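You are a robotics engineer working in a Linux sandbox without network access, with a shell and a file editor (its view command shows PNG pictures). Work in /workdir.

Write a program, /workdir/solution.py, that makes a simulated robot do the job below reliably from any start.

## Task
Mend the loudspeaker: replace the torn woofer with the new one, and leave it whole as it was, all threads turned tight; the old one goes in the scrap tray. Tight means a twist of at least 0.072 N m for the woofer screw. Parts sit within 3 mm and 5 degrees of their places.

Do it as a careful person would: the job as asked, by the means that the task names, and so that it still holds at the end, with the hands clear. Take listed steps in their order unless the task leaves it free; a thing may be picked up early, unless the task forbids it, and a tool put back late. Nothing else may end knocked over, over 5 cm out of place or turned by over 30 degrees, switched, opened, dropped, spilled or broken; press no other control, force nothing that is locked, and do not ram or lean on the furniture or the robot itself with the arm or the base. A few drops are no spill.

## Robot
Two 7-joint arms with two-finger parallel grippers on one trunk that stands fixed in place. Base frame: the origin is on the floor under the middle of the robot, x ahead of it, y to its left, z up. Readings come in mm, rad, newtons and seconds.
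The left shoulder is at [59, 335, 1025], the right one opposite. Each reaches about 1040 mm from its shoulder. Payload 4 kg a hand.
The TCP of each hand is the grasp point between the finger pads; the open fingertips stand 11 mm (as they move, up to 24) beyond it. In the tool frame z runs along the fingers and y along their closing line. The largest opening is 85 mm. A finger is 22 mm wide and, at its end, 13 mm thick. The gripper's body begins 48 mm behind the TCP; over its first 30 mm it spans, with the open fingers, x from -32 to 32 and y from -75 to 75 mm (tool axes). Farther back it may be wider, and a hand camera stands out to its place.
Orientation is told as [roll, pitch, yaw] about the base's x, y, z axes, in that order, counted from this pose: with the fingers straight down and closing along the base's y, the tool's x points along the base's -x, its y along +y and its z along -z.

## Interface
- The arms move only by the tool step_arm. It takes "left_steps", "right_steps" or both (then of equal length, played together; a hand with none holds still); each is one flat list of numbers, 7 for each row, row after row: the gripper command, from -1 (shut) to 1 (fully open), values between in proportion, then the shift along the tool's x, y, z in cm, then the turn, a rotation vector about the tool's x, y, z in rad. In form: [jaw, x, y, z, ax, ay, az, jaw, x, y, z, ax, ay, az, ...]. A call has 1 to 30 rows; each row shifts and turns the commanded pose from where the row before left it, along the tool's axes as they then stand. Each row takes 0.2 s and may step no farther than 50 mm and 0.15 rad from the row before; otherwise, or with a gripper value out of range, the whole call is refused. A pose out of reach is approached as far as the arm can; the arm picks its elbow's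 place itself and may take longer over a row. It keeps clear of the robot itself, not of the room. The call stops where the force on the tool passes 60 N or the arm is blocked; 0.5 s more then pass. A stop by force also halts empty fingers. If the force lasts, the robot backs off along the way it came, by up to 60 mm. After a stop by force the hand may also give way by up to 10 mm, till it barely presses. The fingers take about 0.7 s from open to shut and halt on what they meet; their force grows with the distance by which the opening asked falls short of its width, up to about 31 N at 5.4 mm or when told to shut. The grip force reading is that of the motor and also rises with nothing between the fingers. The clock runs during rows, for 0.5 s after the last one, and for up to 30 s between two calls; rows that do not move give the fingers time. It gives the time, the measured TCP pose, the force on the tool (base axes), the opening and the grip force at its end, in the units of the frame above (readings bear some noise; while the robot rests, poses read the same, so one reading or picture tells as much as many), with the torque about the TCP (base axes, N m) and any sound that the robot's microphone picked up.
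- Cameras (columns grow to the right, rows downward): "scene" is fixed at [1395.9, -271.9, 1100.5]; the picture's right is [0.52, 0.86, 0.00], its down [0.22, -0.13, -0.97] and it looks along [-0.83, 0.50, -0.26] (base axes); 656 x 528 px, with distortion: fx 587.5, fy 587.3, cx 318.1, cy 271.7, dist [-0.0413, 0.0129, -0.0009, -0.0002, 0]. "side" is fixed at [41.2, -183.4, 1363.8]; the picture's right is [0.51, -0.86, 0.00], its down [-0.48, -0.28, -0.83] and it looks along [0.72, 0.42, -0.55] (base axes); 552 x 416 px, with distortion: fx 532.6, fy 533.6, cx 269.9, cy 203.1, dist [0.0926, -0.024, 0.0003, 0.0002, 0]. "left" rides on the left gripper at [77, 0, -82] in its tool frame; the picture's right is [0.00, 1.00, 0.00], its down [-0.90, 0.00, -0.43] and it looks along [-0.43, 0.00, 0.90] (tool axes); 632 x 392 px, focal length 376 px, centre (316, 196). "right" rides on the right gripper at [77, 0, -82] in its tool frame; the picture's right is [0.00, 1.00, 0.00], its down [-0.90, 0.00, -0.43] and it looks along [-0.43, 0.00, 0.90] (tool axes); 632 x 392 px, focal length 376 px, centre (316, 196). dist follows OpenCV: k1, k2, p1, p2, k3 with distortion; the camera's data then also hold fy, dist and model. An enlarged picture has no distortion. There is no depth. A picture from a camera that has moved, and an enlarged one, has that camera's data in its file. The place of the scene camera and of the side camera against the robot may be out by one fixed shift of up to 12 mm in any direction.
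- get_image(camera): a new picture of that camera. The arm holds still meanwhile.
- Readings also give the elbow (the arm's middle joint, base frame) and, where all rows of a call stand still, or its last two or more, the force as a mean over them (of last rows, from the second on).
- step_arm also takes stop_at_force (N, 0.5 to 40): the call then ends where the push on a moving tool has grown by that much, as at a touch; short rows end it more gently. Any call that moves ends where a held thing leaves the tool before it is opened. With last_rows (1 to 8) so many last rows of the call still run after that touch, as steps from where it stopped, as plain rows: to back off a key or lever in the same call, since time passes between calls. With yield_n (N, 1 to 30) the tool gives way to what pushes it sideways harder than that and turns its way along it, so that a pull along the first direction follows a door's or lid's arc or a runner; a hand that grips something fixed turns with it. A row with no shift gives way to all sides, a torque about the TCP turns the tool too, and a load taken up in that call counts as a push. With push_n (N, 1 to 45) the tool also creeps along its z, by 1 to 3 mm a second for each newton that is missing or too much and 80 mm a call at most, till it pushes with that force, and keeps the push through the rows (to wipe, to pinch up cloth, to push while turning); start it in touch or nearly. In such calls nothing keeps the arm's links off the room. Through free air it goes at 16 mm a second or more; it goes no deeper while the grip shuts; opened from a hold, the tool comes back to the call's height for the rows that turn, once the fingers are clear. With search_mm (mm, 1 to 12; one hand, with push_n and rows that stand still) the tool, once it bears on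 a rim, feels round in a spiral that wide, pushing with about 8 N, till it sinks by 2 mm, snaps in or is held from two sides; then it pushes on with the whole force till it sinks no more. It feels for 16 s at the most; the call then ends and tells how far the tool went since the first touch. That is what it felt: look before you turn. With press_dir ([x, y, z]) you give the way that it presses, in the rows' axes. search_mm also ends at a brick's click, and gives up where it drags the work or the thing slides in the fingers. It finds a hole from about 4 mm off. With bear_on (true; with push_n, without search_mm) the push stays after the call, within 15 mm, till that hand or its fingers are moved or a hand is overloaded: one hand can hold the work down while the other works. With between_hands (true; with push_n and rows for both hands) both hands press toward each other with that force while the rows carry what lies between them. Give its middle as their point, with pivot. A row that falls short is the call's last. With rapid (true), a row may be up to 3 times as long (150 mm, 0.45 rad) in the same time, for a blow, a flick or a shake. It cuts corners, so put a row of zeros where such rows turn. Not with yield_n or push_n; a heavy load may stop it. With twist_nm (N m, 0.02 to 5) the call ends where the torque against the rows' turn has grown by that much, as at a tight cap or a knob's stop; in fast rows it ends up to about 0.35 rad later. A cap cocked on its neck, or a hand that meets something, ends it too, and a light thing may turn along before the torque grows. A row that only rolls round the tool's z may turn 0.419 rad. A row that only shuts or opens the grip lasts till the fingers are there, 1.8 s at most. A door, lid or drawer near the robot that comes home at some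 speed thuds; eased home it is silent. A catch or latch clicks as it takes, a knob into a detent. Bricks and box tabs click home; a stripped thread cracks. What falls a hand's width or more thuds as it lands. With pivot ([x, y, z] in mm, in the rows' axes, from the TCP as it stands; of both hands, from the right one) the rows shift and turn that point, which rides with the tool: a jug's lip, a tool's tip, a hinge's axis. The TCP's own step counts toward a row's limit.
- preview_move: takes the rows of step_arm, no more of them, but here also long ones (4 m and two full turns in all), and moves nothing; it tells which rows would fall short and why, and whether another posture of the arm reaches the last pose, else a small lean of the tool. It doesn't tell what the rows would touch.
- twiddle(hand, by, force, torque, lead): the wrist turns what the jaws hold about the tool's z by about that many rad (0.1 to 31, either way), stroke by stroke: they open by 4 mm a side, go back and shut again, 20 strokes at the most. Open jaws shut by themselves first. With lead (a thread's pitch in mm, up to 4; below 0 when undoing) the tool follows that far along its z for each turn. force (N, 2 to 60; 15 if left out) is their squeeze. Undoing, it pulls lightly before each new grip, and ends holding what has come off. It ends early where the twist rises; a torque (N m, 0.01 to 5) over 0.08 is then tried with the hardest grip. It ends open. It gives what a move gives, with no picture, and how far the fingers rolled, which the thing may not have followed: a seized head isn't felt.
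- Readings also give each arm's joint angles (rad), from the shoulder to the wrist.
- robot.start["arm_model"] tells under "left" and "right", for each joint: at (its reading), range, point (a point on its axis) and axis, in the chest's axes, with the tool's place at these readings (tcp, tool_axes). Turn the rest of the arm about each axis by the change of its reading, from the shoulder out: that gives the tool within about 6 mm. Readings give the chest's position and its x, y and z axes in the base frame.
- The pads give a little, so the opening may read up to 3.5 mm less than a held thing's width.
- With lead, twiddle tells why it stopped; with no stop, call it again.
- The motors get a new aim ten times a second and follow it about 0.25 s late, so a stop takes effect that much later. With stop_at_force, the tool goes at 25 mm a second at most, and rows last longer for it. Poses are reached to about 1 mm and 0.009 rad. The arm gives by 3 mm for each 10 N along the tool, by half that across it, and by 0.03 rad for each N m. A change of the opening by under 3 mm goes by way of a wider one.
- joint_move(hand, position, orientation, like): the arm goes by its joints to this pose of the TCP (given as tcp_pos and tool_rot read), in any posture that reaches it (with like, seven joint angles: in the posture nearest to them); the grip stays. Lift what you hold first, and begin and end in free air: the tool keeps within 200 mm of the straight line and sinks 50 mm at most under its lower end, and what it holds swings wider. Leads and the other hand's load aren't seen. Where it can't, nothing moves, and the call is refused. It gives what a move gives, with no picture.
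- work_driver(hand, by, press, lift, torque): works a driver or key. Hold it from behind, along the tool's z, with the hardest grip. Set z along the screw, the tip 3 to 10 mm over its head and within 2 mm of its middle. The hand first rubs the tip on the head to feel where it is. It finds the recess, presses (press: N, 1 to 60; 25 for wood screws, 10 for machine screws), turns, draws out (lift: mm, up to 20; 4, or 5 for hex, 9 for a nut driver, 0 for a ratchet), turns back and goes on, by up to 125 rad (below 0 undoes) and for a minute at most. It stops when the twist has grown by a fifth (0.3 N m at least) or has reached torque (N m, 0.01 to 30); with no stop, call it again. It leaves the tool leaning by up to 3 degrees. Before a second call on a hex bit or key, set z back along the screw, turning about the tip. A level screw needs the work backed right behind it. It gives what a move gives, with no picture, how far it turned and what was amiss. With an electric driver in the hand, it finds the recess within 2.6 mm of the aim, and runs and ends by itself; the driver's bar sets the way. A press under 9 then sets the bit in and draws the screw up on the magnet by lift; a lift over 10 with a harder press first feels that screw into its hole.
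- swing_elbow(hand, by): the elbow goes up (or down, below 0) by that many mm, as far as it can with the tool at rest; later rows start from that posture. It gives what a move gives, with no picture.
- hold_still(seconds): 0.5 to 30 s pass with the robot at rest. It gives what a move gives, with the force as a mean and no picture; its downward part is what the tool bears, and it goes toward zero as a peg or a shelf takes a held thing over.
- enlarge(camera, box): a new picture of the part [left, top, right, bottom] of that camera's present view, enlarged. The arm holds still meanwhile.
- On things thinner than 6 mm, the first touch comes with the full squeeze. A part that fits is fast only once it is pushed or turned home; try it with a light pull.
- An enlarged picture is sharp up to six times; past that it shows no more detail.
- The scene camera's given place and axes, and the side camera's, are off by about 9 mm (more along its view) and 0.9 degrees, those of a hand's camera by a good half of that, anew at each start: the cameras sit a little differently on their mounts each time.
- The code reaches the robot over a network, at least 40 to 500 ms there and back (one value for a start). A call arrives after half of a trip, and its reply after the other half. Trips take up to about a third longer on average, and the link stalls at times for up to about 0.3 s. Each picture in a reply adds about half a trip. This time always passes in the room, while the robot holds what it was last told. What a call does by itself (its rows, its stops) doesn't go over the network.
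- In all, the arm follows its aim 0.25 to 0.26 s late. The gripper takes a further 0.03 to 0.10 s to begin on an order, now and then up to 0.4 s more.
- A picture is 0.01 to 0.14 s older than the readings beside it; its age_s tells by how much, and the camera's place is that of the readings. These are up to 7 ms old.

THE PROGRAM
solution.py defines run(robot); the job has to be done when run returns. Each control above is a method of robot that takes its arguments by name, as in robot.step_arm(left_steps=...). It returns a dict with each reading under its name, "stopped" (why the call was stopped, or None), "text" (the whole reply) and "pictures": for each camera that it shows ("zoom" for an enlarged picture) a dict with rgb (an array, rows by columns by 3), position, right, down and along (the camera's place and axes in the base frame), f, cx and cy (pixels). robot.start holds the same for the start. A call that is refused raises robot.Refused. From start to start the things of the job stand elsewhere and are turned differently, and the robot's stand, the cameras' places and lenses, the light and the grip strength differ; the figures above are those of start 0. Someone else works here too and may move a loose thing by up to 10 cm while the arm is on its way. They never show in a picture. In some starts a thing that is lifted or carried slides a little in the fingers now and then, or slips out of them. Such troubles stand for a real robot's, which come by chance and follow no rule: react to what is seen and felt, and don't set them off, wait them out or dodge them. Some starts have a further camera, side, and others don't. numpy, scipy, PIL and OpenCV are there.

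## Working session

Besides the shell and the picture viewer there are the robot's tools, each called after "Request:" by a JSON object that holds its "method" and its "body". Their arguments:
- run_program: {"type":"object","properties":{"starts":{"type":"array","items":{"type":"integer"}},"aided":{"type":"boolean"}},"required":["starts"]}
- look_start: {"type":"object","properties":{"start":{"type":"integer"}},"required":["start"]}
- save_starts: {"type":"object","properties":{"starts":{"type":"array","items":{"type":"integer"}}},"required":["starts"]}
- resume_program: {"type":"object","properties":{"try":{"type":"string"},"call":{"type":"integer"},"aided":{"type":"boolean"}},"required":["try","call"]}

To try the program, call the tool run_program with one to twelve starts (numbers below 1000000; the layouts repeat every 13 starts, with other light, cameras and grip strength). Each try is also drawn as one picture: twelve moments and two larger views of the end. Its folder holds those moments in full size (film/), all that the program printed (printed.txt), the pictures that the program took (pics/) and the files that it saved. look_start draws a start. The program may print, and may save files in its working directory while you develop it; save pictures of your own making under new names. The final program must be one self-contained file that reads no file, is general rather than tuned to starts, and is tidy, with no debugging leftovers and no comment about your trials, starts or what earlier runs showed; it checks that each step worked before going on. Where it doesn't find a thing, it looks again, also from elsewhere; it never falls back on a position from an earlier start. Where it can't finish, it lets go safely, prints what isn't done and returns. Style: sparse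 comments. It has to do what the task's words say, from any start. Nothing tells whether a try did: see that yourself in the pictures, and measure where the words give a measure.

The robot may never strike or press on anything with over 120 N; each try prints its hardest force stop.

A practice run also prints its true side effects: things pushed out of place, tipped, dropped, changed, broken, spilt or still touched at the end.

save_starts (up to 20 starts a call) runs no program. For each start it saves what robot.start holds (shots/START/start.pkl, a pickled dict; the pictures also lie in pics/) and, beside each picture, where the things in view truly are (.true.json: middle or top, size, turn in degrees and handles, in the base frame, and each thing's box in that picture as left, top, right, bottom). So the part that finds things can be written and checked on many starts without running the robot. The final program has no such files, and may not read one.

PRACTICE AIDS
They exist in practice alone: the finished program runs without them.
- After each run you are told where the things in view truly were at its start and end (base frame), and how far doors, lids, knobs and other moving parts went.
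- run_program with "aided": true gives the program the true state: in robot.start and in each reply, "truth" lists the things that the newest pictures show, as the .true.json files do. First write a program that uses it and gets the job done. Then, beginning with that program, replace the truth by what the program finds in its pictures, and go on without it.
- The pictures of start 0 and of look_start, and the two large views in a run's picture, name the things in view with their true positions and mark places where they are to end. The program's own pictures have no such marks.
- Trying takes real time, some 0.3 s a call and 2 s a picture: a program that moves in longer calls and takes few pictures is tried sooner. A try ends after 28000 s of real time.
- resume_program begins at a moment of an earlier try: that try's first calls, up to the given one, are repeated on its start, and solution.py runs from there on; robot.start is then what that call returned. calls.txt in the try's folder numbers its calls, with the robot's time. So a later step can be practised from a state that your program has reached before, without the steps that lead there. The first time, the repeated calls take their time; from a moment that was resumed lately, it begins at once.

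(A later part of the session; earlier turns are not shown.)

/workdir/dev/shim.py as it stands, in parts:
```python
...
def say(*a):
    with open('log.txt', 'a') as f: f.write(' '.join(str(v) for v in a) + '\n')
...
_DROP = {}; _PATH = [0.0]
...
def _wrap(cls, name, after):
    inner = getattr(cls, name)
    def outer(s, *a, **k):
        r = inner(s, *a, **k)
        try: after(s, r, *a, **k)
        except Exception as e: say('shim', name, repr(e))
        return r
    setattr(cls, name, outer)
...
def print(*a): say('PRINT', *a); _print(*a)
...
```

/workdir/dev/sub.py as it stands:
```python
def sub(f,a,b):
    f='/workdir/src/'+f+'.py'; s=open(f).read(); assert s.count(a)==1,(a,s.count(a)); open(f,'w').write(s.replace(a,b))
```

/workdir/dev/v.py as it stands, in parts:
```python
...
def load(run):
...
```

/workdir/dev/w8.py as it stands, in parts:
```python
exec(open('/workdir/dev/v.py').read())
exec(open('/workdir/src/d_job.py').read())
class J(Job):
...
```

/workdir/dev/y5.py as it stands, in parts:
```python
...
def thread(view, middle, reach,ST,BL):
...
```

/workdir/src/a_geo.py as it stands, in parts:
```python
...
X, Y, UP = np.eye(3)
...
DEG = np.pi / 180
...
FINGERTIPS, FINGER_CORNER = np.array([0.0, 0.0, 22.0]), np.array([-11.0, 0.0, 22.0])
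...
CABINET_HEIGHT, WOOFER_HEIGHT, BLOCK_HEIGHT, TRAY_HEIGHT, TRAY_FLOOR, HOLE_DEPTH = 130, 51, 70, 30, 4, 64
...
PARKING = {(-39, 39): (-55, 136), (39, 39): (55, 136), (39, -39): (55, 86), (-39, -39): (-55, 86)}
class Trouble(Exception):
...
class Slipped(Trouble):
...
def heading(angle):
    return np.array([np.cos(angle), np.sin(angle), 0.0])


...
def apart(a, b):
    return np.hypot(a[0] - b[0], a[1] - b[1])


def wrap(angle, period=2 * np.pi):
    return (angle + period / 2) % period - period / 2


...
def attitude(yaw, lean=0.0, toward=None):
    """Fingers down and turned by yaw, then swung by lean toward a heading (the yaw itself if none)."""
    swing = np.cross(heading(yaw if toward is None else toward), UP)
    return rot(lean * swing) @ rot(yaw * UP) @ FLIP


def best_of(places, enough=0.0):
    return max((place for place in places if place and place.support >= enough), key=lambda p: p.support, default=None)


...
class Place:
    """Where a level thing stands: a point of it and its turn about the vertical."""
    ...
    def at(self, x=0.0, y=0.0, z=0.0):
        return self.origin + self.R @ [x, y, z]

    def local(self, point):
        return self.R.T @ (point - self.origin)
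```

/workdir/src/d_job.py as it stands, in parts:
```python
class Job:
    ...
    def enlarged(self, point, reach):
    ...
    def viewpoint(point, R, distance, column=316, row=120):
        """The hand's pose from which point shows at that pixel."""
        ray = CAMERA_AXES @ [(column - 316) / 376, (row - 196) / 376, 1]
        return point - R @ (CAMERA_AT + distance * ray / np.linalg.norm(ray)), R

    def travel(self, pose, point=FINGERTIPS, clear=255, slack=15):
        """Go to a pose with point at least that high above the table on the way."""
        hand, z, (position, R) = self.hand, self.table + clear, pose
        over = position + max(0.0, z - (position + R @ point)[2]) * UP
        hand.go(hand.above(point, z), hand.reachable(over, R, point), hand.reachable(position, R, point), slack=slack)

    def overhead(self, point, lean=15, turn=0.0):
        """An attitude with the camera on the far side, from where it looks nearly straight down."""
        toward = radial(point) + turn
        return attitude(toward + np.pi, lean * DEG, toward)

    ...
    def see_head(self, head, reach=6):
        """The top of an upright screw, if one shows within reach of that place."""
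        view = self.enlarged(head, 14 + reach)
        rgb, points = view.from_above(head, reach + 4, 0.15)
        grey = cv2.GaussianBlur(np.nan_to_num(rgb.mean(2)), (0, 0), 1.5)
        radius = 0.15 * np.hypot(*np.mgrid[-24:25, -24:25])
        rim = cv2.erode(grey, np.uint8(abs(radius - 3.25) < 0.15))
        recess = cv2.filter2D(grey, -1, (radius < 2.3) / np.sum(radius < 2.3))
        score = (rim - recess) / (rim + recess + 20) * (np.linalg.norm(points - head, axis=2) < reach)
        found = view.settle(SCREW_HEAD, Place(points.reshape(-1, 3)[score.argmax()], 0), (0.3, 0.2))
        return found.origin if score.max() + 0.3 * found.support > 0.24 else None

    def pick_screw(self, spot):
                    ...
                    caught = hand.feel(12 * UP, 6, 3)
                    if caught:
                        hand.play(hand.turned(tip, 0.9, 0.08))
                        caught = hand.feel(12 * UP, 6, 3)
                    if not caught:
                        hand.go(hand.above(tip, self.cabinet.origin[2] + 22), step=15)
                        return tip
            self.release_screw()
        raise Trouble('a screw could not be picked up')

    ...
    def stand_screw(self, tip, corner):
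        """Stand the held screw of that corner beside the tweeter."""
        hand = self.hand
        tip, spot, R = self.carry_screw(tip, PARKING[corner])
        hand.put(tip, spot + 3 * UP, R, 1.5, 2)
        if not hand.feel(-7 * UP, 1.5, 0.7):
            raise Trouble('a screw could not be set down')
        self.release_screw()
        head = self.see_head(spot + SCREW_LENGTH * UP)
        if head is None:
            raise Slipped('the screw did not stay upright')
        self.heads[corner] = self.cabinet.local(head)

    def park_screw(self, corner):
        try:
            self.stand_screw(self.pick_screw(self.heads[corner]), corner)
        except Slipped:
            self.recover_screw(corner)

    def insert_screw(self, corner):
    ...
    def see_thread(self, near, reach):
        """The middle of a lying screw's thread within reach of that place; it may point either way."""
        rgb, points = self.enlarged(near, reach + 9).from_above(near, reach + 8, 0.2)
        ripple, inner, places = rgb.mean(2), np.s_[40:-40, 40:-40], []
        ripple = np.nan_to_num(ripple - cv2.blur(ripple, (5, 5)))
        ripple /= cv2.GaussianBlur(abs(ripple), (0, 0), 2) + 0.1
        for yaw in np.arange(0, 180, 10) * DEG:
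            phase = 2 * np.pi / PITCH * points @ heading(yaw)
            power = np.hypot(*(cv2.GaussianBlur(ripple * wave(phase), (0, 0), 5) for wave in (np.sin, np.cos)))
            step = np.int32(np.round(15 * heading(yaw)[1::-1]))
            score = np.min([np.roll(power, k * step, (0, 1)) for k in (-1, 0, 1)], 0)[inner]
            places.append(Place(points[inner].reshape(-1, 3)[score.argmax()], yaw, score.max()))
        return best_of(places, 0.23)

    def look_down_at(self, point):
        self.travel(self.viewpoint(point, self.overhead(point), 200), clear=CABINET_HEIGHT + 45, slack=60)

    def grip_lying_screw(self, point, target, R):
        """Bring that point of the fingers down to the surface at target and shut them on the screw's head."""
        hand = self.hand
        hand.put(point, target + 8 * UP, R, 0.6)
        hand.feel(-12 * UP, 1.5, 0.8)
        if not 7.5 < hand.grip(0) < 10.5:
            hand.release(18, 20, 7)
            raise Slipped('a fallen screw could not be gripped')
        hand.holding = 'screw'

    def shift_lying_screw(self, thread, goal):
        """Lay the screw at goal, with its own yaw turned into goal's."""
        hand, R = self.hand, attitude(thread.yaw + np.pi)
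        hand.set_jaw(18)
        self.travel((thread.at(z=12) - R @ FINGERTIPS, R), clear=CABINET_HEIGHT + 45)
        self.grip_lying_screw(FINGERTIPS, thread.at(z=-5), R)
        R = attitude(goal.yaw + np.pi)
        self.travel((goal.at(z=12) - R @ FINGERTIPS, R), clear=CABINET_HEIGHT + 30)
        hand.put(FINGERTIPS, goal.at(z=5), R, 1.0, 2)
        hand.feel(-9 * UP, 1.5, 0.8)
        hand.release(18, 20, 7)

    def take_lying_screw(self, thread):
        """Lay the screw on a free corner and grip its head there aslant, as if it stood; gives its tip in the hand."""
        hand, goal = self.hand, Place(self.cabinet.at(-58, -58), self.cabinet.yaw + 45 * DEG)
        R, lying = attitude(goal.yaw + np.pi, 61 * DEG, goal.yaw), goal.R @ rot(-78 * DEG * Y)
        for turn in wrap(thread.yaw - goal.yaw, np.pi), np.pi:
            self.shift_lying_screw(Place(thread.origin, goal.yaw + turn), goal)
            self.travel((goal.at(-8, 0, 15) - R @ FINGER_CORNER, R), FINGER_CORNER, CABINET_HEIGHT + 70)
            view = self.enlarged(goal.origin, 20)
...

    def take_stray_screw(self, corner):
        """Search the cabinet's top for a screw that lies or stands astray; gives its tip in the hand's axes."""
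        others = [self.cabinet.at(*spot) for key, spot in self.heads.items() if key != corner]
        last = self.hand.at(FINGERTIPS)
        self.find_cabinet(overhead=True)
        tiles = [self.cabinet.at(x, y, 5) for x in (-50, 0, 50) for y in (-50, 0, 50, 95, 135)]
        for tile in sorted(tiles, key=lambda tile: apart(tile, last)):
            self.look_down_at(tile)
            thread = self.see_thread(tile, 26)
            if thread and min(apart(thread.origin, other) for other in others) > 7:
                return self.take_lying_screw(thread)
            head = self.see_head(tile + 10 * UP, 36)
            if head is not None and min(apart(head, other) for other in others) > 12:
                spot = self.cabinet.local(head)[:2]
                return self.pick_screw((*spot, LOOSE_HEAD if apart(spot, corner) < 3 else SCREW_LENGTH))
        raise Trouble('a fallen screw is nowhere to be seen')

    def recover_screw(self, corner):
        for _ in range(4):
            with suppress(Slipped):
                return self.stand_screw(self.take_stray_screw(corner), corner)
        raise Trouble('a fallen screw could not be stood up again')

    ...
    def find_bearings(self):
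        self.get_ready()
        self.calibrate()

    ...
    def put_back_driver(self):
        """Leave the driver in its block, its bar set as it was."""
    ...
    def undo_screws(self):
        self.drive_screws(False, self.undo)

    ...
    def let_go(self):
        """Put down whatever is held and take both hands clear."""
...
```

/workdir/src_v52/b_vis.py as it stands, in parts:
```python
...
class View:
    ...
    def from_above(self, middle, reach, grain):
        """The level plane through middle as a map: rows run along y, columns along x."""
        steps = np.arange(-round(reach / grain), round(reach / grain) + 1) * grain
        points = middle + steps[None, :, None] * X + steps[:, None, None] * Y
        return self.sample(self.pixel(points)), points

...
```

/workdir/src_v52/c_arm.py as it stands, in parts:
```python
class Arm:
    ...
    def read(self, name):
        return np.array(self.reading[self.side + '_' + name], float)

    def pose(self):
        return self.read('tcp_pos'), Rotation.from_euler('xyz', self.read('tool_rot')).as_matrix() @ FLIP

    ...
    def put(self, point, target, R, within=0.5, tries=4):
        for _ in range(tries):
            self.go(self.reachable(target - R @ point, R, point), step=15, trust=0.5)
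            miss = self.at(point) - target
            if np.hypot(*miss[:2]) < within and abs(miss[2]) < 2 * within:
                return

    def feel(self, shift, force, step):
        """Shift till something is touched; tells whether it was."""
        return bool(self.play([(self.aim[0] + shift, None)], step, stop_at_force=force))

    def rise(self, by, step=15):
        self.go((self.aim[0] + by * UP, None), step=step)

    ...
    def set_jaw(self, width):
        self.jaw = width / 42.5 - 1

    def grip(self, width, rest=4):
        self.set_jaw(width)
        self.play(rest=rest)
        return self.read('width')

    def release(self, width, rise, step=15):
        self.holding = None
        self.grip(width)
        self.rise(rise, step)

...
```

```bash
cd /workdir; python - <<'E'
import json,glob,numpy as np,pickle
Y=[]
for s in range(5000,5013):
    for f in glob.glob(f'shots/{s}/pics/*scene*.true.json'):
        T=json.load(open(f)); T=T if isinstance(T,list) else T.get('things',T)
        for t in T:
            if t['name']=='spare loudspeaker': c=t['centre']; Y.append((t['yaw'],round(np.degrees(np.arctan2(c[1]-335,c[0]-60))),c[:2]))
print(*Y,sep='\n')
st=pickle.load(open('shots/5000/start.pkl','rb')); print([j['range'] for j in st['arm_model']['left']['joints']] if 'joints' in st['arm_model']['left'] else st['arm_model']['left'])
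E
grep -E "shift_lying|take_lying" runs/054_start320/log.txt | grep -v "^#" | sed -E 's/  +/ /g' | awk '{print $1,$2,$3,$NF,$(NF-1)}' | head -40 | cut -c1-150
```

```text
(-10.0, -24, [634.0, 77.0])
(-5.0, -11, [640.0, 227.0])
(10.0, -28, [634.0, 25.0])
(6.0, -26, [646.0, 46.0])
(-5.0, -11, [646.0, 226.0])
(2.0, -14, [666.0, 184.0])
(2.0, -23, [634.0, 93.0])
(3.0, -26, [627.0, 62.0])
(0.0, -17, [682.0, 142.0])
(-10.0, -27, [633.0, 41.0])
(-2.0, -35, [567.0, -24.0])
(0.0, -24, [639.0, 80.0])
(-5.0, -22, [628.0, 111.0])
{'at': [0.04782, 0.11414, -0.28519, 1.4947, 0.03211, 1.53711, 2.80928], 'range': [[-3.05433, 3.05433], [-2.19911, 2.19911], [-3.05433, 3.05433], [0.03491, 2.53073], [-3.05433, 3.05433], [-2.04204, 2.04204], [-3.05433, 3.05433]], 'point': [[60.0, 330.0, -128.4], [60.3, 335.4, 0.0], [84.5, 340.6, 209.0], [106.4, 333.4, 418.2], [301.2, 259.4, 411.4], [401.3, 224.8, 407.9], [401.2, 224.6, 240.4]], 'axis': [[0.0, 0.0, -1.0], [0.0478, 0.9989, 0.0], [0.1138, -0.0054, 0.9935], [0.325, 0.9452, -0.0321], [0.9448, -0.326, -0.0335], [0.3262, 0.9453, 0.0], [0.0001, -0.0001, -1.0]], 'slides': [False, False, False, False, False, False, False], 'tcp': [401.2, 224.6, 98.4], 'tool_axes': [[-1.0, 0.0, -0.0001], [0.0, 1.0, -0.0001], [0.0001, -0.0001, -1.0]]}
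134 268 park_screw/recover_screw/take_stray_screw/take_lying_screw/shift_lying_screw -0.45 1.28
135 270 park_screw/recover_screw/take_stray_screw/take_lying_screw/shift_lying_screw/grip_lying_screw -0.45 1.31
136 271 park_screw/recover_screw/take_stray_screw/take_lying_screw/shift_lying_screw/grip_lying_screw -0.45 1.31
137 272 park_screw/recover_screw/take_stray_screw/take_lying_screw/shift_lying_screw/grip_lying_screw -0.46 1.31
138 274 park_screw/recover_screw/take_stray_screw/take_lying_screw/shift_lying_screw/grip_lying_screw -0.45 1.31
139 276 park_screw/recover_screw/take_stray_screw/take_lying_screw/shift_lying_screw/grip_lying_screw ['TOUCH'] !!
140 278 park_screw/recover_screw/take_stray_screw/take_lying_screw/shift_lying_screw/grip_lying_screw -0.45 1.32
141 281 park_screw/recover_screw/take_stray_screw/take_lying_screw/shift_lying_screw -1.06 1.09
142 282 park_screw/recover_screw/take_stray_screw/take_lying_screw/shift_lying_screw -1.06 1.09
143 284 park_screw/recover_screw/take_stray_screw/take_lying_screw/shift_lying_screw ['TOUCH'] !!
144 286 park_screw/recover_screw/take_stray_screw/take_lying_screw/shift_lying_screw -1.06 1.09
145 288 park_screw/recover_screw/take_stray_screw/take_lying_screw/shift_lying_screw -1.06 1.06
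146 292 park_screw/recover_screw/take_stray_screw/take_lying_screw -1.88 1.40
147 enlarge park_screw/recover_screw/take_stray_screw/take_lying_screw park_screw/recover_screw/take_stray_screw/take_lying_screw enlarge
148 301 park_screw/recover_screw/take_stray_screw/take_lying_screw/shift_lying_screw 1.52 1.04
149 302 park_screw/recover_screw/take_stray_screw/take_lying_screw/shift_lying_screw 1.73 1.04
150 304 park_screw/recover_screw/take_stray_screw/take_lying_screw/shift_lying_screw/grip_lying_screw 1.74 1.07
151 305 park_screw/recover_screw/take_stray_screw/take_lying_screw/shift_lying_screw/grip_lying_screw 1.74 1.07
152 306 park_screw/recover_screw/take_stray_screw/take_lying_screw/shift_lying_screw/grip_lying_screw 1.73 1.06
153 309 park_screw/recover_screw/take_stray_screw/take_lying_screw/shift_lying_screw/grip_lying_screw ['TOUCH'] !!
154 311 park_screw/recover_screw/take_stray_screw/take_lying_screw/shift_lying_screw/grip_lying_screw 1.73 1.07
155 317 park_screw/recover_screw/take_stray_screw/take_lying_screw/shift_lying_screw -1.08 1.09
156 319 park_screw/recover_screw/take_stray_screw/take_lying_screw/shift_lying_screw -1.08 1.10
157 321 park_screw/recover_screw/take_stray_screw/take_lying_screw/shift_lying_screw ['TOUCH'] !!
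158 323 park_screw/recover_screw/take_stray_screw/take_lying_screw/shift_lying_screw -1.07 1.10
159 324 park_screw/recover_screw/take_stray_screw/take_lying_screw/shift_lying_screw -1.08 1.07
160 328 park_screw/recover_screw/take_stray_screw/take_lying_screw -1.92 1.38
161 enlarge park_screw/recover_screw/take_stray_screw/take_lying_screw park_screw/recover_screw/take_stray_screw/take_lying_screw enlarge
166 343 park_screw/recover_screw/take_stray_screw/take_lying_screw/shift_lying_screw -1.15 1.05
167 344 park_screw/recover_screw/take_stray_screw/take_lying_screw/shift_lying_screw/grip_lying_screw -1.16 1.08
168 345 park_screw/recover_screw/take_stray_screw/take_lying_screw/shift_lying_screw/grip_lying_screw -1.15 1.07
169 347 park_screw/recover_screw/take_stray_screw/take_lying_screw/shift_lying_screw/grip_lying_screw -1.15 1.08
170 348 park_screw/recover_screw/take_stray_screw/take_lying_screw/shift_lying_screw/grip_lying_screw -1.16 1.08
171 351 park_screw/recover_screw/take_stray_screw/take_lying_screw/shift_lying_screw/grip_lying_screw ['TOUCH'] !!
172 353 park_screw/recover_screw/take_stray_screw/take_lying_screw/shift_lying_screw/grip_lying_screw -1.16 1.09
173 355 park_screw/recover_screw/take_stray_screw/take_lying_screw/shift_lying_screw -1.08 1.08
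174 356 park_screw/recover_screw/take_stray_screw/take_lying_screw/shift_lying_screw -1.08 1.09
175 358 park_screw/recover_screw/take_stray_screw/take_lying_screw/shift_lying_screw ['TOUCH'] !!
176 360 park_screw/recover_screw/take_stray_screw/take_lying_screw/shift_lying_screw -1.08 1.10
177 362 park_screw/recover_screw/take_stray_screw/take_lying_screw/shift_lying_screw -1.08 1.07
```

```bash
cd /workdir; python - <<'E'
exec(open('/workdir/dev/sub.py').read())
sub('d_job','''        """The top of an upright screw, if one shows within reach of that place."""
        view = self.enlarged(head, 14 + reach)
        rgb, points = view.from_above(head, reach + 4, 0.15)
        grey = cv2.GaussianBlur(np.nan_to_num(rgb.mean(2)), (0, 0), 1.5)
        radius = 0.15 * np.hypot(*np.mgrid[-24:25, -24:25])
        rim = cv2.erode(grey, np.uint8(abs(radius - 3.25) < 0.15))
        recess = cv2.filter2D(grey, -1, (radius < 2.3) / np.sum(radius < 2.3))
        score = (rim - recess) / (rim + recess + 20) * (np.linalg.norm(points - head, axis=2) < reach)
''','''        """The top of an upright screw, a bright rim round a darker recess, if one shows within reach of that place."""
        view = self.enlarged(head, 14 + reach)
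        rgb, points = view.from_above(head, reach + 4, 0.15)
        blue = cv2.GaussianBlur(np.nan_to_num(rgb[..., 2]), (0, 0), 1.5)
        radius = 0.15 * np.hypot(*np.mgrid[-24:25, -24:25])
        rim = cv2.erode(blue, np.uint8(abs(radius - 3.25) < 0.15))
        recess, shine = (cv2.filter2D(blue, -1, part / part.sum()) for part in (radius < 2.3, abs(radius - 3.25) < 0.4))
        steel = shine > 0.42 * np.percentile(view.rgb[..., 2], 90)
        score = (rim - recess) / (rim + recess + 20) * steel * (np.linalg.norm(points - head, axis=2) < reach)
''')
sub('d_job',"found.support > 0.24 else None","found.support > 0.25 else None")
sub('d_job',"raise Trouble('a screw could not be picked up')","raise Slipped('a screw could not be picked up')")
sub('d_job','''        hand.put(tip, spot + 3 * UP, R, 1.5, 2)
        if not hand.feel(-7 * UP, 1.5, 0.7):''','''        hand.put(tip, spot + 5 * UP, R, 1.5, 2)
        if not hand.feel(-11 * UP, 1.5, 0.7):''')
sub('d_job','''            step = np.int32(np.round(15 * heading(yaw)[1::-1]))
            score = np.min([np.roll(power, k * step, (0, 1)) for k in (-1, 0, 1)], 0)[inner]
''','''            step = np.int32(np.round(17 * heading(yaw)[1::-1]))
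            score = np.min([np.roll(power, k * step, (0, 1)) for k in (-1, 0, 1)], 0)
            score = cv2.GaussianBlur(score, (0, 0), 4)[inner]
''')
sub('d_job',"return best_of(places, 0.23)","return best_of(places, 0.17)")
s=open('src/d_job.py').read()
a=s.index('    def look_down_at('); b=s.index('    def take_stray_screw(')
s=s[:a]+'''    def grip_lying_screw(self, point, target, R):
        """Bring that point of the fingers down to the surface at target and shut them on the screw's head."""
        hand = self.hand
        hand.set_jaw(18)
        self.travel((target + 16 * UP - R @ point, R), point, CABINET_HEIGHT + 70)
        hand.put(point, target + 8 * UP, R, 0.6)
        hand.feel(-12 * UP, 1.5, 0.8)
        if not 7.5 < hand.grip(0) < 10.5:
            hand.release(18, 20, 7)
            raise Slipped('a fallen screw could not be gripped')
        hand.holding = 'screw'

    def take_lying_screw(self, thread):
        """Lay the screw on a free corner and grip its head there aslant, as if it stood; gives its tip in the hand."""
        hand, goal = self.hand, Place(self.cabinet.at(-58, -58), self.cabinet.yaw + 45 * DEG)
        # A screw that lies there already, its head the wrong way, is turned round by this choice of grip.
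        yaw = goal.yaw + 1.2 + wrap(thread.yaw - goal.yaw - 1.2, np.pi)
        self.grip_lying_screw(FINGERTIPS, thread.at(z=-5), attitude(yaw))
        R = attitude(goal.yaw + np.pi)
        self.travel((goal.at(z=12) - R @ FINGERTIPS, R), clear=CABINET_HEIGHT + 30)
        hand.put(FINGERTIPS, goal.at(z=5), R, 1.0, 2)
        hand.feel(-9 * UP, 1.5, 0.8)
        hand.release(18, 20, 7)
        self.grip_lying_screw(FINGER_CORNER, goal.at(-6.5), attitude(goal.yaw + np.pi, 61 * DEG, goal.yaw))
        position, R = hand.pose()
        hand.rise(70)
        return R.T @ (goal.at(6, 0, 2) - position) * [1, 0, 1]

'''+s[b:]
s=s.replace("            self.look_down_at(tile)\n","            self.travel(self.viewpoint(tile, self.overhead(tile), 200), clear=CABINET_HEIGHT + 45, slack=60)\n")
s=s.replace('''    def recover_screw(self, corner):
        for _ in range(4):''','''    def recover_screw(self, corner):
        for _ in range(6):''')
open('src/d_job.py','w').write(s)
E
awk 'length>120{print FILENAME": "FNR}' src/*.py
cat > dev/x13.py <<'E'


# practice only: let screws fall on their way and recover them
def _thread(j, r, near, reach):
    t = min(_S, key=lambda t: apart(t['centre'], near if r is None else r.origin)) if _S else None
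    say('# thread', j.cabinet.local(near)[:2], r and (j.cabinet.local(r.origin)[:2], round(r.yaw / DEG), round(r.support, 2)), 'true', t and (j.cabinet.local(np.array(t['centre'])), t['tilt']))
_wrap(Job, 'see_thread', _thread)
def _run(robot):
    j = Job(robot); j.find_bearings(); j.undo_screws(); j.put_back_driver()
    rng = np.random.default_rng(int(abs(robot.start['left_tcp_pos'][0] * 1000 + robot.start['right_tcp_pos'][1] * 10)))
    try:
        for corner in PARKING:
            _DROP['screw'] = [rng.uniform(2, 110)] if rng.random() < 0.6 else []; say('#PLAN park', corner, _DROP)
            j.park_screw(corner)
        print('parked')
        for corner in reversed(PARKING):
            _DROP['screw'] = [rng.uniform(2, 110)] if rng.random() < 0.6 else []; say('#PLAN insert', corner, _DROP)
            j.insert_screw(corner)
        print('inserted')
    except Trouble as e: print('stopped', e)
    j.let_go()
E
dev/build.sh debug dev/x13.py
```

```text
1372 solution.py
```

Request:
{"method": "run_program", "body": {"starts": [324,325,326,327,328,329,330,331], "aided": true}}

```text
start 324: the program ran to its end; ended at 674 s after 385 calls; force stops 0; side effects: none; picture: runs/055_start324/film.png
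truly, at the start (base frame, mm): spare loudspeaker middle [646.0, 226.0, 806.0], turned -5.0 degrees; new woofer middle [409.0, 104.0, 773.0], turned -173.0 degrees; woofer screw middle [600.0, 150.0, 867.0], turned -5.0 degrees; woofer screw middle [607.0, 228.0, 867.0], turned -5.0 degrees; woofer screw middle [677.0, 143.0, 867.0], turned -5.0 degrees; woofer screw middle [684.0, 221.0, 867.0], turned -5.0 degrees; torn woofer middle [642.0, 186.0, 853.0], turned -5.0 degrees; scrap tray top [835.0, 125.0, 744.0], turned 0.0 degrees; cross screwdriver middle [434.0, 284.0, 841.0], turned 15.0 degrees; electric cross screwdriver middle [353.0, 263.0, 899.0], turned 15.0 degrees; way bar (green end pushed in: it drives in; red: o middle [352.0, 268.0, 848.0], slid to -5.0 (shut -5.0, open 5.0); electric cross screwdriver shaft middle [353.0, 262.0, 795.0], turned to -0.0 degrees (shut 0.0, open 360.0); tool block middle [394.0, 273.0, 775.0], turned 15.0 degrees; leaflet middle [770.0, 472.0, 873.0], turned -3.0 degrees
truly, at the end (base frame, mm): spare loudspeaker middle [645.0, 225.0, 806.0], turned -5.0 degrees; new woofer middle [409.0, 104.0, 773.0], turned -173.0 degrees; woofer screw middle [599.0, 150.0, 872.0], turned -112.0 degrees; woofer screw middle [607.0, 228.0, 872.0], turned -91.0 degrees; woofer screw middle [677.0, 143.0, 872.0], turned 104.0 degrees; woofer screw middle [684.0, 221.0, 872.0], turned -6.0 degrees; torn woofer middle [641.0, 186.0, 853.0], turned -5.0 degrees; scrap tray top [835.0, 125.0, 744.0], turned 0.0 degrees; cross screwdriver middle [433.0, 285.0, 841.0], turned 15.0 degrees; electric cross screwdriver middle [355.0, 261.0, 899.0], turned 16.0 degrees; way bar (green end pushed in: it drives in; red: o middle [353.0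, 266.0, 849.0], slid to -5.0 (shut -5.0, open 5.0); tool block middle [394.0, 274.0, 775.0], turned 15.0 degrees; electric cross screwdriver shaft middle [353.0, 262.0, 795.0], turned to 16795.0 degrees (shut 0.0, open 360.0); leaflet middle [770.0, 472.0, 873.0], turned -3.0 degrees; scrap tray middle [835.0, 125.0, 755.0], turned 0.0 degrees; screw stand middle [861.0, 295.0, 746.0], turned 16.0 degrees
truly, parts that move: way bar (green end pushed in: it drives in; red: o slides from -5 (shut) to 5 (open) mm: -5 at the start, -5 to -5 on the way, -5 at the end; electric cross screwdriver shaft turns from 0 (shut) to 360 (open) degrees: -0 at the start, -0.5 to 16795 on the way, 16795 at the end
parked
inserted

start 325: the program ran to its end; ended at 788 s after 513 calls; force stops 0; side effects: none; picture: runs/055_start325/film.png
truly, at the start (base frame, mm): spare loudspeaker middle [666.0, 184.0, 806.0], turned 2.0 degrees; new woofer middle [462.0, 99.0, 773.0], turned -99.0 degrees; woofer screw middle [630.0, 104.0, 867.0], turned 2.0 degrees; woofer screw middle [627.0, 182.0, 867.0], turned 2.0 degrees; woofer screw middle [708.0, 106.0, 867.0], turned 2.0 degrees; woofer screw middle [705.0, 184.0, 867.0], turned 2.0 degrees; torn woofer middle [667.0, 144.0, 853.0], turned 2.0 degrees; scrap tray top [885.0, 125.0, 744.0], turned 0.0 degrees; electric cross screwdriver middle [426.0, 289.0, 899.0], turned -8.0 degrees; cross screwdriver middle [509.0, 276.0, 841.0], turned -8.0 degrees; way bar (green end pushed in: it drives in; red: o middle [427.0, 293.0, 848.0], slid to -5.0 (shut -5.0, open 5.0); tool block middle [468.0, 282.0, 775.0], turned -8.0 degrees
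truly, at the end (base frame, mm): spare loudspeaker middle [666.0, 184.0, 806.0], turned 2.0 degrees; new woofer middle [462.0, 99.0, 773.0], turned -99.0 degrees; woofer screw middle [630.0, 103.0, 872.0], turned -103.0 degrees; woofer screw middle [627.0, 181.0, 872.0], turned -29.0 degrees; woofer screw middle [708.0, 106.0, 872.0], turned -86.0 degrees; woofer screw middle [705.0, 184.0, 872.0], turned 54.0 degrees; torn woofer middle [667.0, 144.0, 853.0], turned 2.0 degrees; scrap tray top [885.0, 125.0, 744.0], turned 0.0 degrees; cross screwdriver middle [509.0, 276.0, 841.0], turned -8.0 degrees; electric cross screwdriver middle [428.0, 290.0, 899.0], turned -8.0 degrees; way bar (green end pushed in: it drives in; red: o middle [428.0, 294.0, 848.0], slid to -5.0 (shut -5.0, open 5.0); tool block middle [468.0, 282.0, 775.0], turned -8.0 degrees; screw stand middle [831.0, 318.0, 746.0], turned 5.0 degrees; leaflet middle [777.0, 476.0, 873.0], turned 5.0 degrees; scrap tray middle [885.0, 125.0, 755.0], turned 0.0 degrees
truly, parts that move: way bar (green end pushed in: it drives in; red: o slides from -5 (shut) to 5 (open) mm: -5 at the start, -5 to -5 on the way, -5 at the end; electric cross screwdriver shaft turns from 0 (shut) to 360 (open) degrees: -0 at the start, -0.3 to 16767.5 on the way, 16767.5 at the end
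parked
inserted

start 326: the program ran to its end; ended at 450 s after 285 calls; force stops 0; side effects: none; picture: runs/055_start326/film.png
truly, at the start (base frame, mm): spare loudspeaker middle [634.0, 93.0, 806.0], turned 2.0 degrees; new woofer middle [437.0, -4.0, 773.0], turned 90.0 degrees; woofer screw middle [597.0, 13.0, 867.0], turned 2.0 degrees; woofer screw middle [595.0, 91.0, 867.0], turned 2.0 degrees; woofer screw middle [675.0, 15.0, 867.0], turned 2.0 degrees; woofer screw middle [673.0, 93.0, 867.0], turned 2.0 degrees; torn woofer middle [635.0, 53.0, 853.0], turned 2.0 degrees; scrap tray top [835.0, 25.0, 744.0], turned 0.0 degrees; electric cross screwdriver middle [362.0, 232.0, 899.0], turned 5.0 degrees; cross screwdriver middle [445.0, 238.0, 841.0], turned 5.0 degrees; way bar (green end pushed in: it drives in; red: o middle [361.0, 237.0, 848.0], slid to -5.0 (shut -5.0, open 5.0); electric cross screwdriver shaft middle [362.0, 231.0, 795.0], turned to -0.0 degrees (shut 0.0, open 360.0); tool block middle [404.0, 235.0, 775.0], turned 5.0 degrees
truly, at the end (base frame, mm): spare loudspeaker middle [634.0, 93.0, 806.0], turned 2.0 degrees; new woofer middle [437.0, -4.0, 773.0], turned 90.0 degrees; woofer screw middle [580.0, -7.0, 873.0], turned 132.0 degrees; woofer screw middle [575.0, 188.0, 878.0], turned 128.0 degrees; woofer screw middle [689.0, 141.0, 878.0], turned -59.0 degrees; woofer screw middle [688.0, 190.0, 878.0], turned 112.0 degrees; torn woofer middle [635.0, 53.0, 853.0], turned 1.0 degrees; scrap tray top [835.0, 25.0, 744.0], turned 0.0 degrees; cross screwdriver middle [444.0, 238.0, 841.0], turned 5.0 degrees; electric cross screwdriver middle [364.0, 232.0, 899.0], turned 5.0 degrees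; way bar (green end pushed in: it drives in; red: o middle [362.0, 236.0, 848.0], slid to -5.0 (shut -5.0, open 5.0); leaflet middle [816.0, 370.0, 873.0], turned -6.0 degrees; tool block middle [403.0, 235.0, 775.0], turned 5.0 degrees; electric cross screwdriver shaft middle [361.0, 231.0, 795.0], turned to 18923.1 degrees (shut 0.0, open 360.0); screw stand middle [855.0, 183.0, 746.0], turned -7.0 degrees; scrap tray middle [835.0, 25.0, 755.0], turned 0.0 degrees
truly, parts that move: way bar (green end pushed in: it drives in; red: o slides from -5 (shut) to 5 (open) mm: -5 at the start, -5 to -5 on the way, -5 at the end; electric cross screwdriver shaft turns from 0 (shut) to 360 (open) degrees: -0 at the start, -0.1 to 18923.2 on the way, 18923.1 at the end
stopped a fallen screw is nowhere to be seen

start 327: the program ran to its end; ended at 361 s after 194 calls; force stops 0; side effects: none; picture: runs/055_start327/film.png
truly, at the start (base frame, mm): spare loudspeaker middle [627.0, 62.0, 806.0], turned 3.0 degrees; new woofer middle [450.0, 13.0, 773.0], turned 150.0 degrees; woofer screw middle [593.0, -19.0, 867.0], turned 3.0 degrees; woofer screw middle [589.0, 58.0, 867.0], turned 3.0 degrees; woofer screw middle [671.0, -15.0, 867.0], turned 3.0 degrees; woofer screw middle [666.0, 63.0, 867.0], turned 3.0 degrees; torn woofer middle [630.0, 22.0, 853.0], turned 3.0 degrees; scrap tray top [835.0, 25.0, 744.0], turned 0.0 degrees; electric cross screwdriver middle [353.0, 166.0, 899.0], turned 34.0 degrees; cross screwdriver middle [423.0, 211.0, 841.0], turned 34.0 degrees; way bar (green end pushed in: it drives in; red: o middle [350.0, 169.0, 848.0], slid to -5.0 (shut -5.0, open 5.0); electric cross screwdriver shaft middle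 [353.0, 165.0, 795.0], turned to -0.0 degrees (shut 0.0, open 360.0); tool block middle [388.0, 188.0, 775.0], turned 34.0 degrees
truly, at the end (base frame, mm): spare loudspeaker middle [628.0, 62.0, 806.0], turned 3.0 degrees; new woofer middle [450.0, 13.0, 773.0], turned 150.0 degrees; woofer screw middle [593.0, -19.0, 872.0], turned -49.0 degrees; woofer screw middle [574.0, -24.0, 873.0], turned -129.0 degrees; woofer screw middle [671.0, -15.0, 872.0], turned 116.0 degrees; woofer screw middle [666.0, 63.0, 872.0], turned -107.0 degrees; torn woofer middle [630.0, 22.0, 853.0], turned 3.0 degrees; scrap tray top [835.0, 25.0, 744.0], turned 0.0 degrees; electric cross screwdriver middle [353.0, 165.0, 899.0], turned 34.0 degrees; cross screwdriver middle [423.0, 210.0, 841.0], turned 34.0 degrees; way bar (green end pushed in: it drives in; red: o middle [350.0, 169.0, 848.0], slid to -5.0 (shut -5.0, open 5.0); electric cross screwdriver shaft middle [353.0, 165.0, 795.0], turned to 17023.9 degrees (shut 0.0, open 360.0); tool block middle [388.0, 188.0, 775.0], turned 34.0 degrees; scrap tray middle [835.0, 25.0, 755.0], turned 0.0 degrees
truly, parts that move: way bar (green end pushed in: it drives in; red: o slides from -5 (shut) to 5 (open) mm: -5 at the start, -5 to -5 on the way, -5 at the end; electric cross screwdriver shaft turns from 0 (shut) to 360 (open) degrees: -0 at the start, -0.2 to 17023.9 on the way, 17023.9 at the end
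stopped a fallen screw could not be stood up again

start 328: the program ran to its end; ended at 852 s after 466 calls; force stops 0; side effects: none; picture: runs/055_start328/film.png
truly, at the start (base frame, mm): spare loudspeaker middle [682.0, 142.0, 806.0], turned 0.0 degrees; new woofer middle [503.0, 65.0, 773.0], turned -152.0 degrees; woofer screw middle [643.0, 63.0, 867.0], turned 0.0 degrees; woofer screw middle [643.0, 141.0, 867.0], turned 0.0 degrees; woofer screw middle [721.0, 63.0, 867.0], turned 0.0 degrees; woofer screw middle [721.0, 141.0, 867.0], turned 0.0 degrees; torn woofer middle [682.0, 102.0, 853.0], turned 0.0 degrees; scrap tray top [885.0, 75.0, 744.0], turned 0.0 degrees; electric cross screwdriver middle [439.0, 231.0, 899.0], turned 22.0 degrees; cross screwdriver middle [517.0, 261.0, 841.0], turned 22.0 degrees; way bar (green end pushed in: it drives in; red: o middle [438.0, 236.0, 848.0], slid to -5.0 (shut -5.0, open 5.0); electric cross screwdriver shaft middle [439.0, 231.0, 795.0], turned to -0.0 degrees (shut 0.0, open 360.0); tool block middle [479.0, 246.0, 775.0], turned 22.0 degrees
truly, at the end (base frame, mm): spare loudspeaker middle [683.0, 142.0, 806.0], turned 0.0 degrees; new woofer middle [503.0, 65.0, 773.0], turned -152.0 degrees; woofer screw middle [643.0, 63.0, 872.0], turned 62.0 degrees; woofer screw middle [644.0, 141.0, 872.0], turned 87.0 degrees; woofer screw middle [721.0, 63.0, 872.0], turned -159.0 degrees; woofer screw middle [722.0, 141.0, 872.0], turned 88.0 degrees; torn woofer middle [682.0, 102.0, 853.0], turned 0.0 degrees; scrap tray top [885.0, 75.0, 744.0], turned 0.0 degrees; cross screwdriver middle [517.0, 261.0, 841.0], turned 22.0 degrees; electric cross screwdriver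 middle [441.0, 233.0, 899.0], turned 22.0 degrees; way bar (green end pushed in: it drives in; red: o middle [438.0, 236.0, 848.0], slid to -5.0 (shut -5.0, open 5.0); tool block middle [479.0, 246.0, 775.0], turned 22.0 degrees; electric cross screwdriver shaft middle [440.0, 230.0, 795.0], turned to 16687.6 degrees (shut 0.0, open 360.0); scrap tray middle [885.0, 75.0, 755.0], turned 0.0 degrees; screw stand middle [904.0, 243.0, 746.0], turned 24.0 degrees; leaflet middle [826.0, 439.0, 873.0], turned 6.0 degrees
truly, parts that move: way bar (green end pushed in: it drives in; red: o slides from -5 (shut) to 5 (open) mm: -5 at the start, -5 to -5 on the way, -5 at the end; electric cross screwdriver shaft turns from 0 (shut) to 360 (open) degrees: -0 at the start, -0.8 to 16687.6 on the way, 16687.6 at the end
parked
inserted

start 329: the program ran to its end; ended at 434 s after 258 calls; force stops 0; side effects: none; picture: runs/055_start329/film.png
truly, at the start (base frame, mm): spare loudspeaker middle [633.0, 41.0, 806.0], turned -9.0 degrees; new woofer middle [409.0, -37.0, 773.0], turned -136.0 degrees; woofer screw middle [581.0, -30.0, 867.0], turned -9.0 degrees; woofer screw middle [594.0, 47.0, 867.0], turned -9.0 degrees; woofer screw middle [658.0, -43.0, 867.0], turned -9.0 degrees; woofer screw middle [671.0, 34.0, 867.0], turned -9.0 degrees; torn woofer middle [626.0, 2.0, 853.0], turned -9.0 degrees; scrap tray top [835.0, -25.0, 744.0], turned 0.0 degrees; electric cross screwdriver middle [380.0, 166.0, 899.0], turned -2.0 degrees; cross screwdriver middle [463.0, 162.0, 841.0], turned -2.0 degrees; way bar (green end pushed in: it drives in; red: o middle [380.0, 171.0, 848.0], slid to -5.0 (shut -5.0, open 5.0); electric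 cross screwdriver shaft middle [380.0, 165.0, 795.0], turned to -0.0 degrees (shut 0.0, open 360.0); tool block middle [422.0, 163.0, 775.0], turned -2.0 degrees
truly, at the end (base frame, mm): spare loudspeaker middle [633.0, 41.0, 806.0], turned -9.0 degrees; new woofer middle [409.0, -37.0, 773.0], turned -136.0 degrees; woofer screw middle [580.0, -29.0, 872.0], turned -118.0 degrees; woofer screw middle [595.0, 145.0, 878.0], turned -88.0 degrees; woofer screw middle [696.0, 77.0, 878.0], turned -159.0 degrees; woofer screw middle [704.0, 127.0, 878.0], turned 87.0 degrees; torn woofer middle [627.0, 2.0, 853.0], turned -10.0 degrees; scrap tray top [835.0, -25.0, 744.0], turned 0.0 degrees; cross screwdriver middle [463.0, 162.0, 841.0], turned -2.0 degrees; electric cross screwdriver middle [381.0, 166.0, 899.0], turned -2.0 degrees; way bar (green end pushed in: it drives in; red: o middle [381.0, 171.0, 848.0], slid to -5.0 (shut -5.0, open 5.0); screw stand middle [807.0, 106.0, 746.0], turned -2.0 degrees; tool block middle [422.0, 163.0, 775.0], turned -2.0 degrees; leaflet middle [820.0, 363.0, 873.0], turned 14.0 degrees; electric cross screwdriver shaft middle [380.0, 165.0, 795.0], turned to 17354.1 degrees (shut 0.0, open 360.0); scrap tray middle [835.0, -25.0, 755.0], turned 0.0 degrees
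truly, parts that move: way bar (green end pushed in: it drives in; red: o slides from -5 (shut) to 5 (open) mm: -5 at the start, -5 to -5 on the way, -5 at the end; electric cross screwdriver shaft turns from 0 (shut) to 360 (open) degrees: -0 at the start, -0.4 to 17354.3 on the way, 17354.1 at the end
stopped a fallen screw is nowhere to be seen

start 330: the program ran to its end; ended at 705 s after 429 calls; force stops 0; side effects: none; picture: runs/055_start330/film.png
truly, at the start (base frame, mm): spare loudspeaker middle [567.0, -24.0, 806.0], turned -2.0 degrees; new woofer middle [325.0, -67.0, 773.0], turned -56.0 degrees; woofer screw middle [526.0, -102.0, 867.0], turned -2.0 degrees; woofer screw middle [528.0, -24.0, 867.0], turned -2.0 degrees; woofer screw middle [604.0, -105.0, 867.0], turned -2.0 degrees; woofer screw middle [606.0, -27.0, 867.0], turned -2.0 degrees; torn woofer middle [566.0, -64.0, 853.0], turned -2.0 degrees; scrap tray top [785.0, -75.0, 744.0], turned 0.0 degrees; cross screwdriver middle [379.0, 96.0, 841.0], turned -22.0 degrees; electric cross screwdriver middle [302.0, 128.0, 899.0], turned -22.0 degrees; way bar (green end pushed in: it drives in; red: o middle [304.0, 133.0, 848.0], slid to -5.0 (shut -5.0, open 5.0); tool block middle [341.0, 112.0, 775.0], turned -22.0 degrees; electric cross screwdriver shaft middle [302.0, 128.0, 795.0], turned to -0.0 degrees (shut 0.0, open 360.0); leaflet middle [692.0, 236.0, 873.0], turned -7.0 degrees; screw stand middle [776.0, 64.0, 746.0], turned 0.0 degrees
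truly, at the end (base frame, mm): spare loudspeaker middle [568.0, -25.0, 806.0], turned -2.0 degrees; new woofer middle [325.0, -67.0, 773.0], turned -56.0 degrees; woofer screw middle [526.0, -102.0, 872.0], turned 5.0 degrees; woofer screw middle [516.0, 73.0, 878.0], turned -179.0 degrees; woofer screw middle [604.0, -105.0, 872.0], turned 95.0 degrees; woofer screw middle [507.0, -119.0, 873.0], turned -57.0 degrees; torn woofer middle [566.0, -65.0, 853.0], turned -2.0 degrees; scrap tray top [785.0, -75.0, 744.0], turned 0.0 degrees; cross screwdriver middle [379.0, 96.0, 841.0], turned -22.0 degrees; leaflet middle [692.0, 236.0, 873.0], turned -7.0 degrees; electric cross screwdriver middle [302.0, 124.0, 899.0], turned -22.0 degrees; way bar (green end pushed in: it drives in; red: o middle [303.0, 130.0, 849.0], slid to -5.0 (shut -5.0, open 5.0); tool block middle [341.0, 112.0, 775.0], turned -22.0 degrees; screw stand middle [776.0, 64.0, 746.0], turned 0.0 degrees; electric cross screwdriver shaft middle [301.0, 127.0, 795.0], turned to 16541.5 degrees (shut 0.0, open 360.0); scrap tray middle [785.0, -75.0, 755.0], turned 0.0 degrees
truly, parts that move: way bar (green end pushed in: it drives in; red: o slides from -5 (shut) to 5 (open) mm: -5 at the start, -5 to -5 on the way, -5 at the end; electric cross screwdriver shaft turns from 0 (shut) to 360 (open) degrees: -0 at the start, -0.1 to 16541.5 on the way, 16541.5 at the end
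parked
stopped a fallen screw is nowhere to be seen

start 331: the program ran to its end; ended at 652 s after 387 calls; force stops 0; side effects: none; picture: runs/055_start331/film.png
truly, at the start (base frame, mm): spare loudspeaker middle [639.0, 80.0, 806.0], turned 0.0 degrees; new woofer middle [441.0, 21.0, 773.0], turned -177.0 degrees; woofer screw middle [600.0, 1.0, 867.0], turned 0.0 degrees; woofer screw middle [600.0, 79.0, 867.0], turned 0.0 degrees; woofer screw middle [678.0, 1.0, 867.0], turned 0.0 degrees; woofer screw middle [678.0, 79.0, 867.0], turned 0.0 degrees; torn woofer middle [639.0, 40.0, 853.0], turned 0.0 degrees; scrap tray top [835.0, 25.0, 744.0], turned 0.0 degrees; electric cross screwdriver middle [379.0, 214.0, 899.0], turned -16.0 degrees; cross screwdriver middle [459.0, 191.0, 841.0], turned -16.0 degrees; way bar (green end pushed in: it drives in; red: o middle [380.0, 219.0, 848.0], slid to -5.0 (shut -5.0, open 5.0); electric cross screwdriver shaft middle [378.0, 214.0, 795.0], turned to -0.0 degrees (shut 0.0, open 360.0); tool block middle [419.0, 202.0, 775.0], turned -16.0 degrees; leaflet middle [731.0, 419.0, 873.0], turned -9.0 degrees
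truly, at the end (base frame, mm): spare loudspeaker middle [639.0, 80.0, 806.0], turned 0.0 degrees; new woofer middle [441.0, 21.0, 773.0], turned -177.0 degrees; woofer screw middle [601.0, 0.0, 872.0], turned -171.0 degrees; woofer screw middle [600.0, 78.0, 872.0], turned 134.0 degrees; woofer screw middle [679.0, 1.0, 872.0], turned 59.0 degrees; woofer screw middle [678.0, 79.0, 872.0], turned -161.0 degrees; torn woofer middle [640.0, 40.0, 853.0], turned 0.0 degrees; scrap tray top [835.0, 25.0, 744.0], turned 0.0 degrees; cross screwdriver middle [460.0, 190.0, 841.0], turned -16.0 degrees; electric cross screwdriver middle [381.0, 214.0, 899.0], turned -16.0 degrees; way bar (green end pushed in: it drives in; red: o middle [381.0, 219.0, 848.0], slid to -5.0 (shut -5.0, open 5.0); tool block middle [419.0, 202.0, 775.0], turned -16.0 degrees; electric cross screwdriver shaft middle [379.0, 213.0, 795.0], turned to 16512.1 degrees (shut 0.0, open 360.0); scrap tray middle [835.0, 25.0, 755.0], turned 0.0 degrees; screw stand middle [828.0, 234.0, 746.0], turned 18.0 degrees; leaflet middle [731.0, 419.0, 873.0], turned -9.0 degrees
truly, parts that move: way bar (green end pushed in: it drives in; red: o slides from -5 (shut) to 5 (open) mm: -5 at the start, -5 to -5 on the way, -5 at the end; electric cross screwdriver shaft turns from 0 (shut) to 360 (open) degrees: -0 at the start, -0.1 to 16512.2 on the way, 16512.1 at the end
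parked
inserted
```

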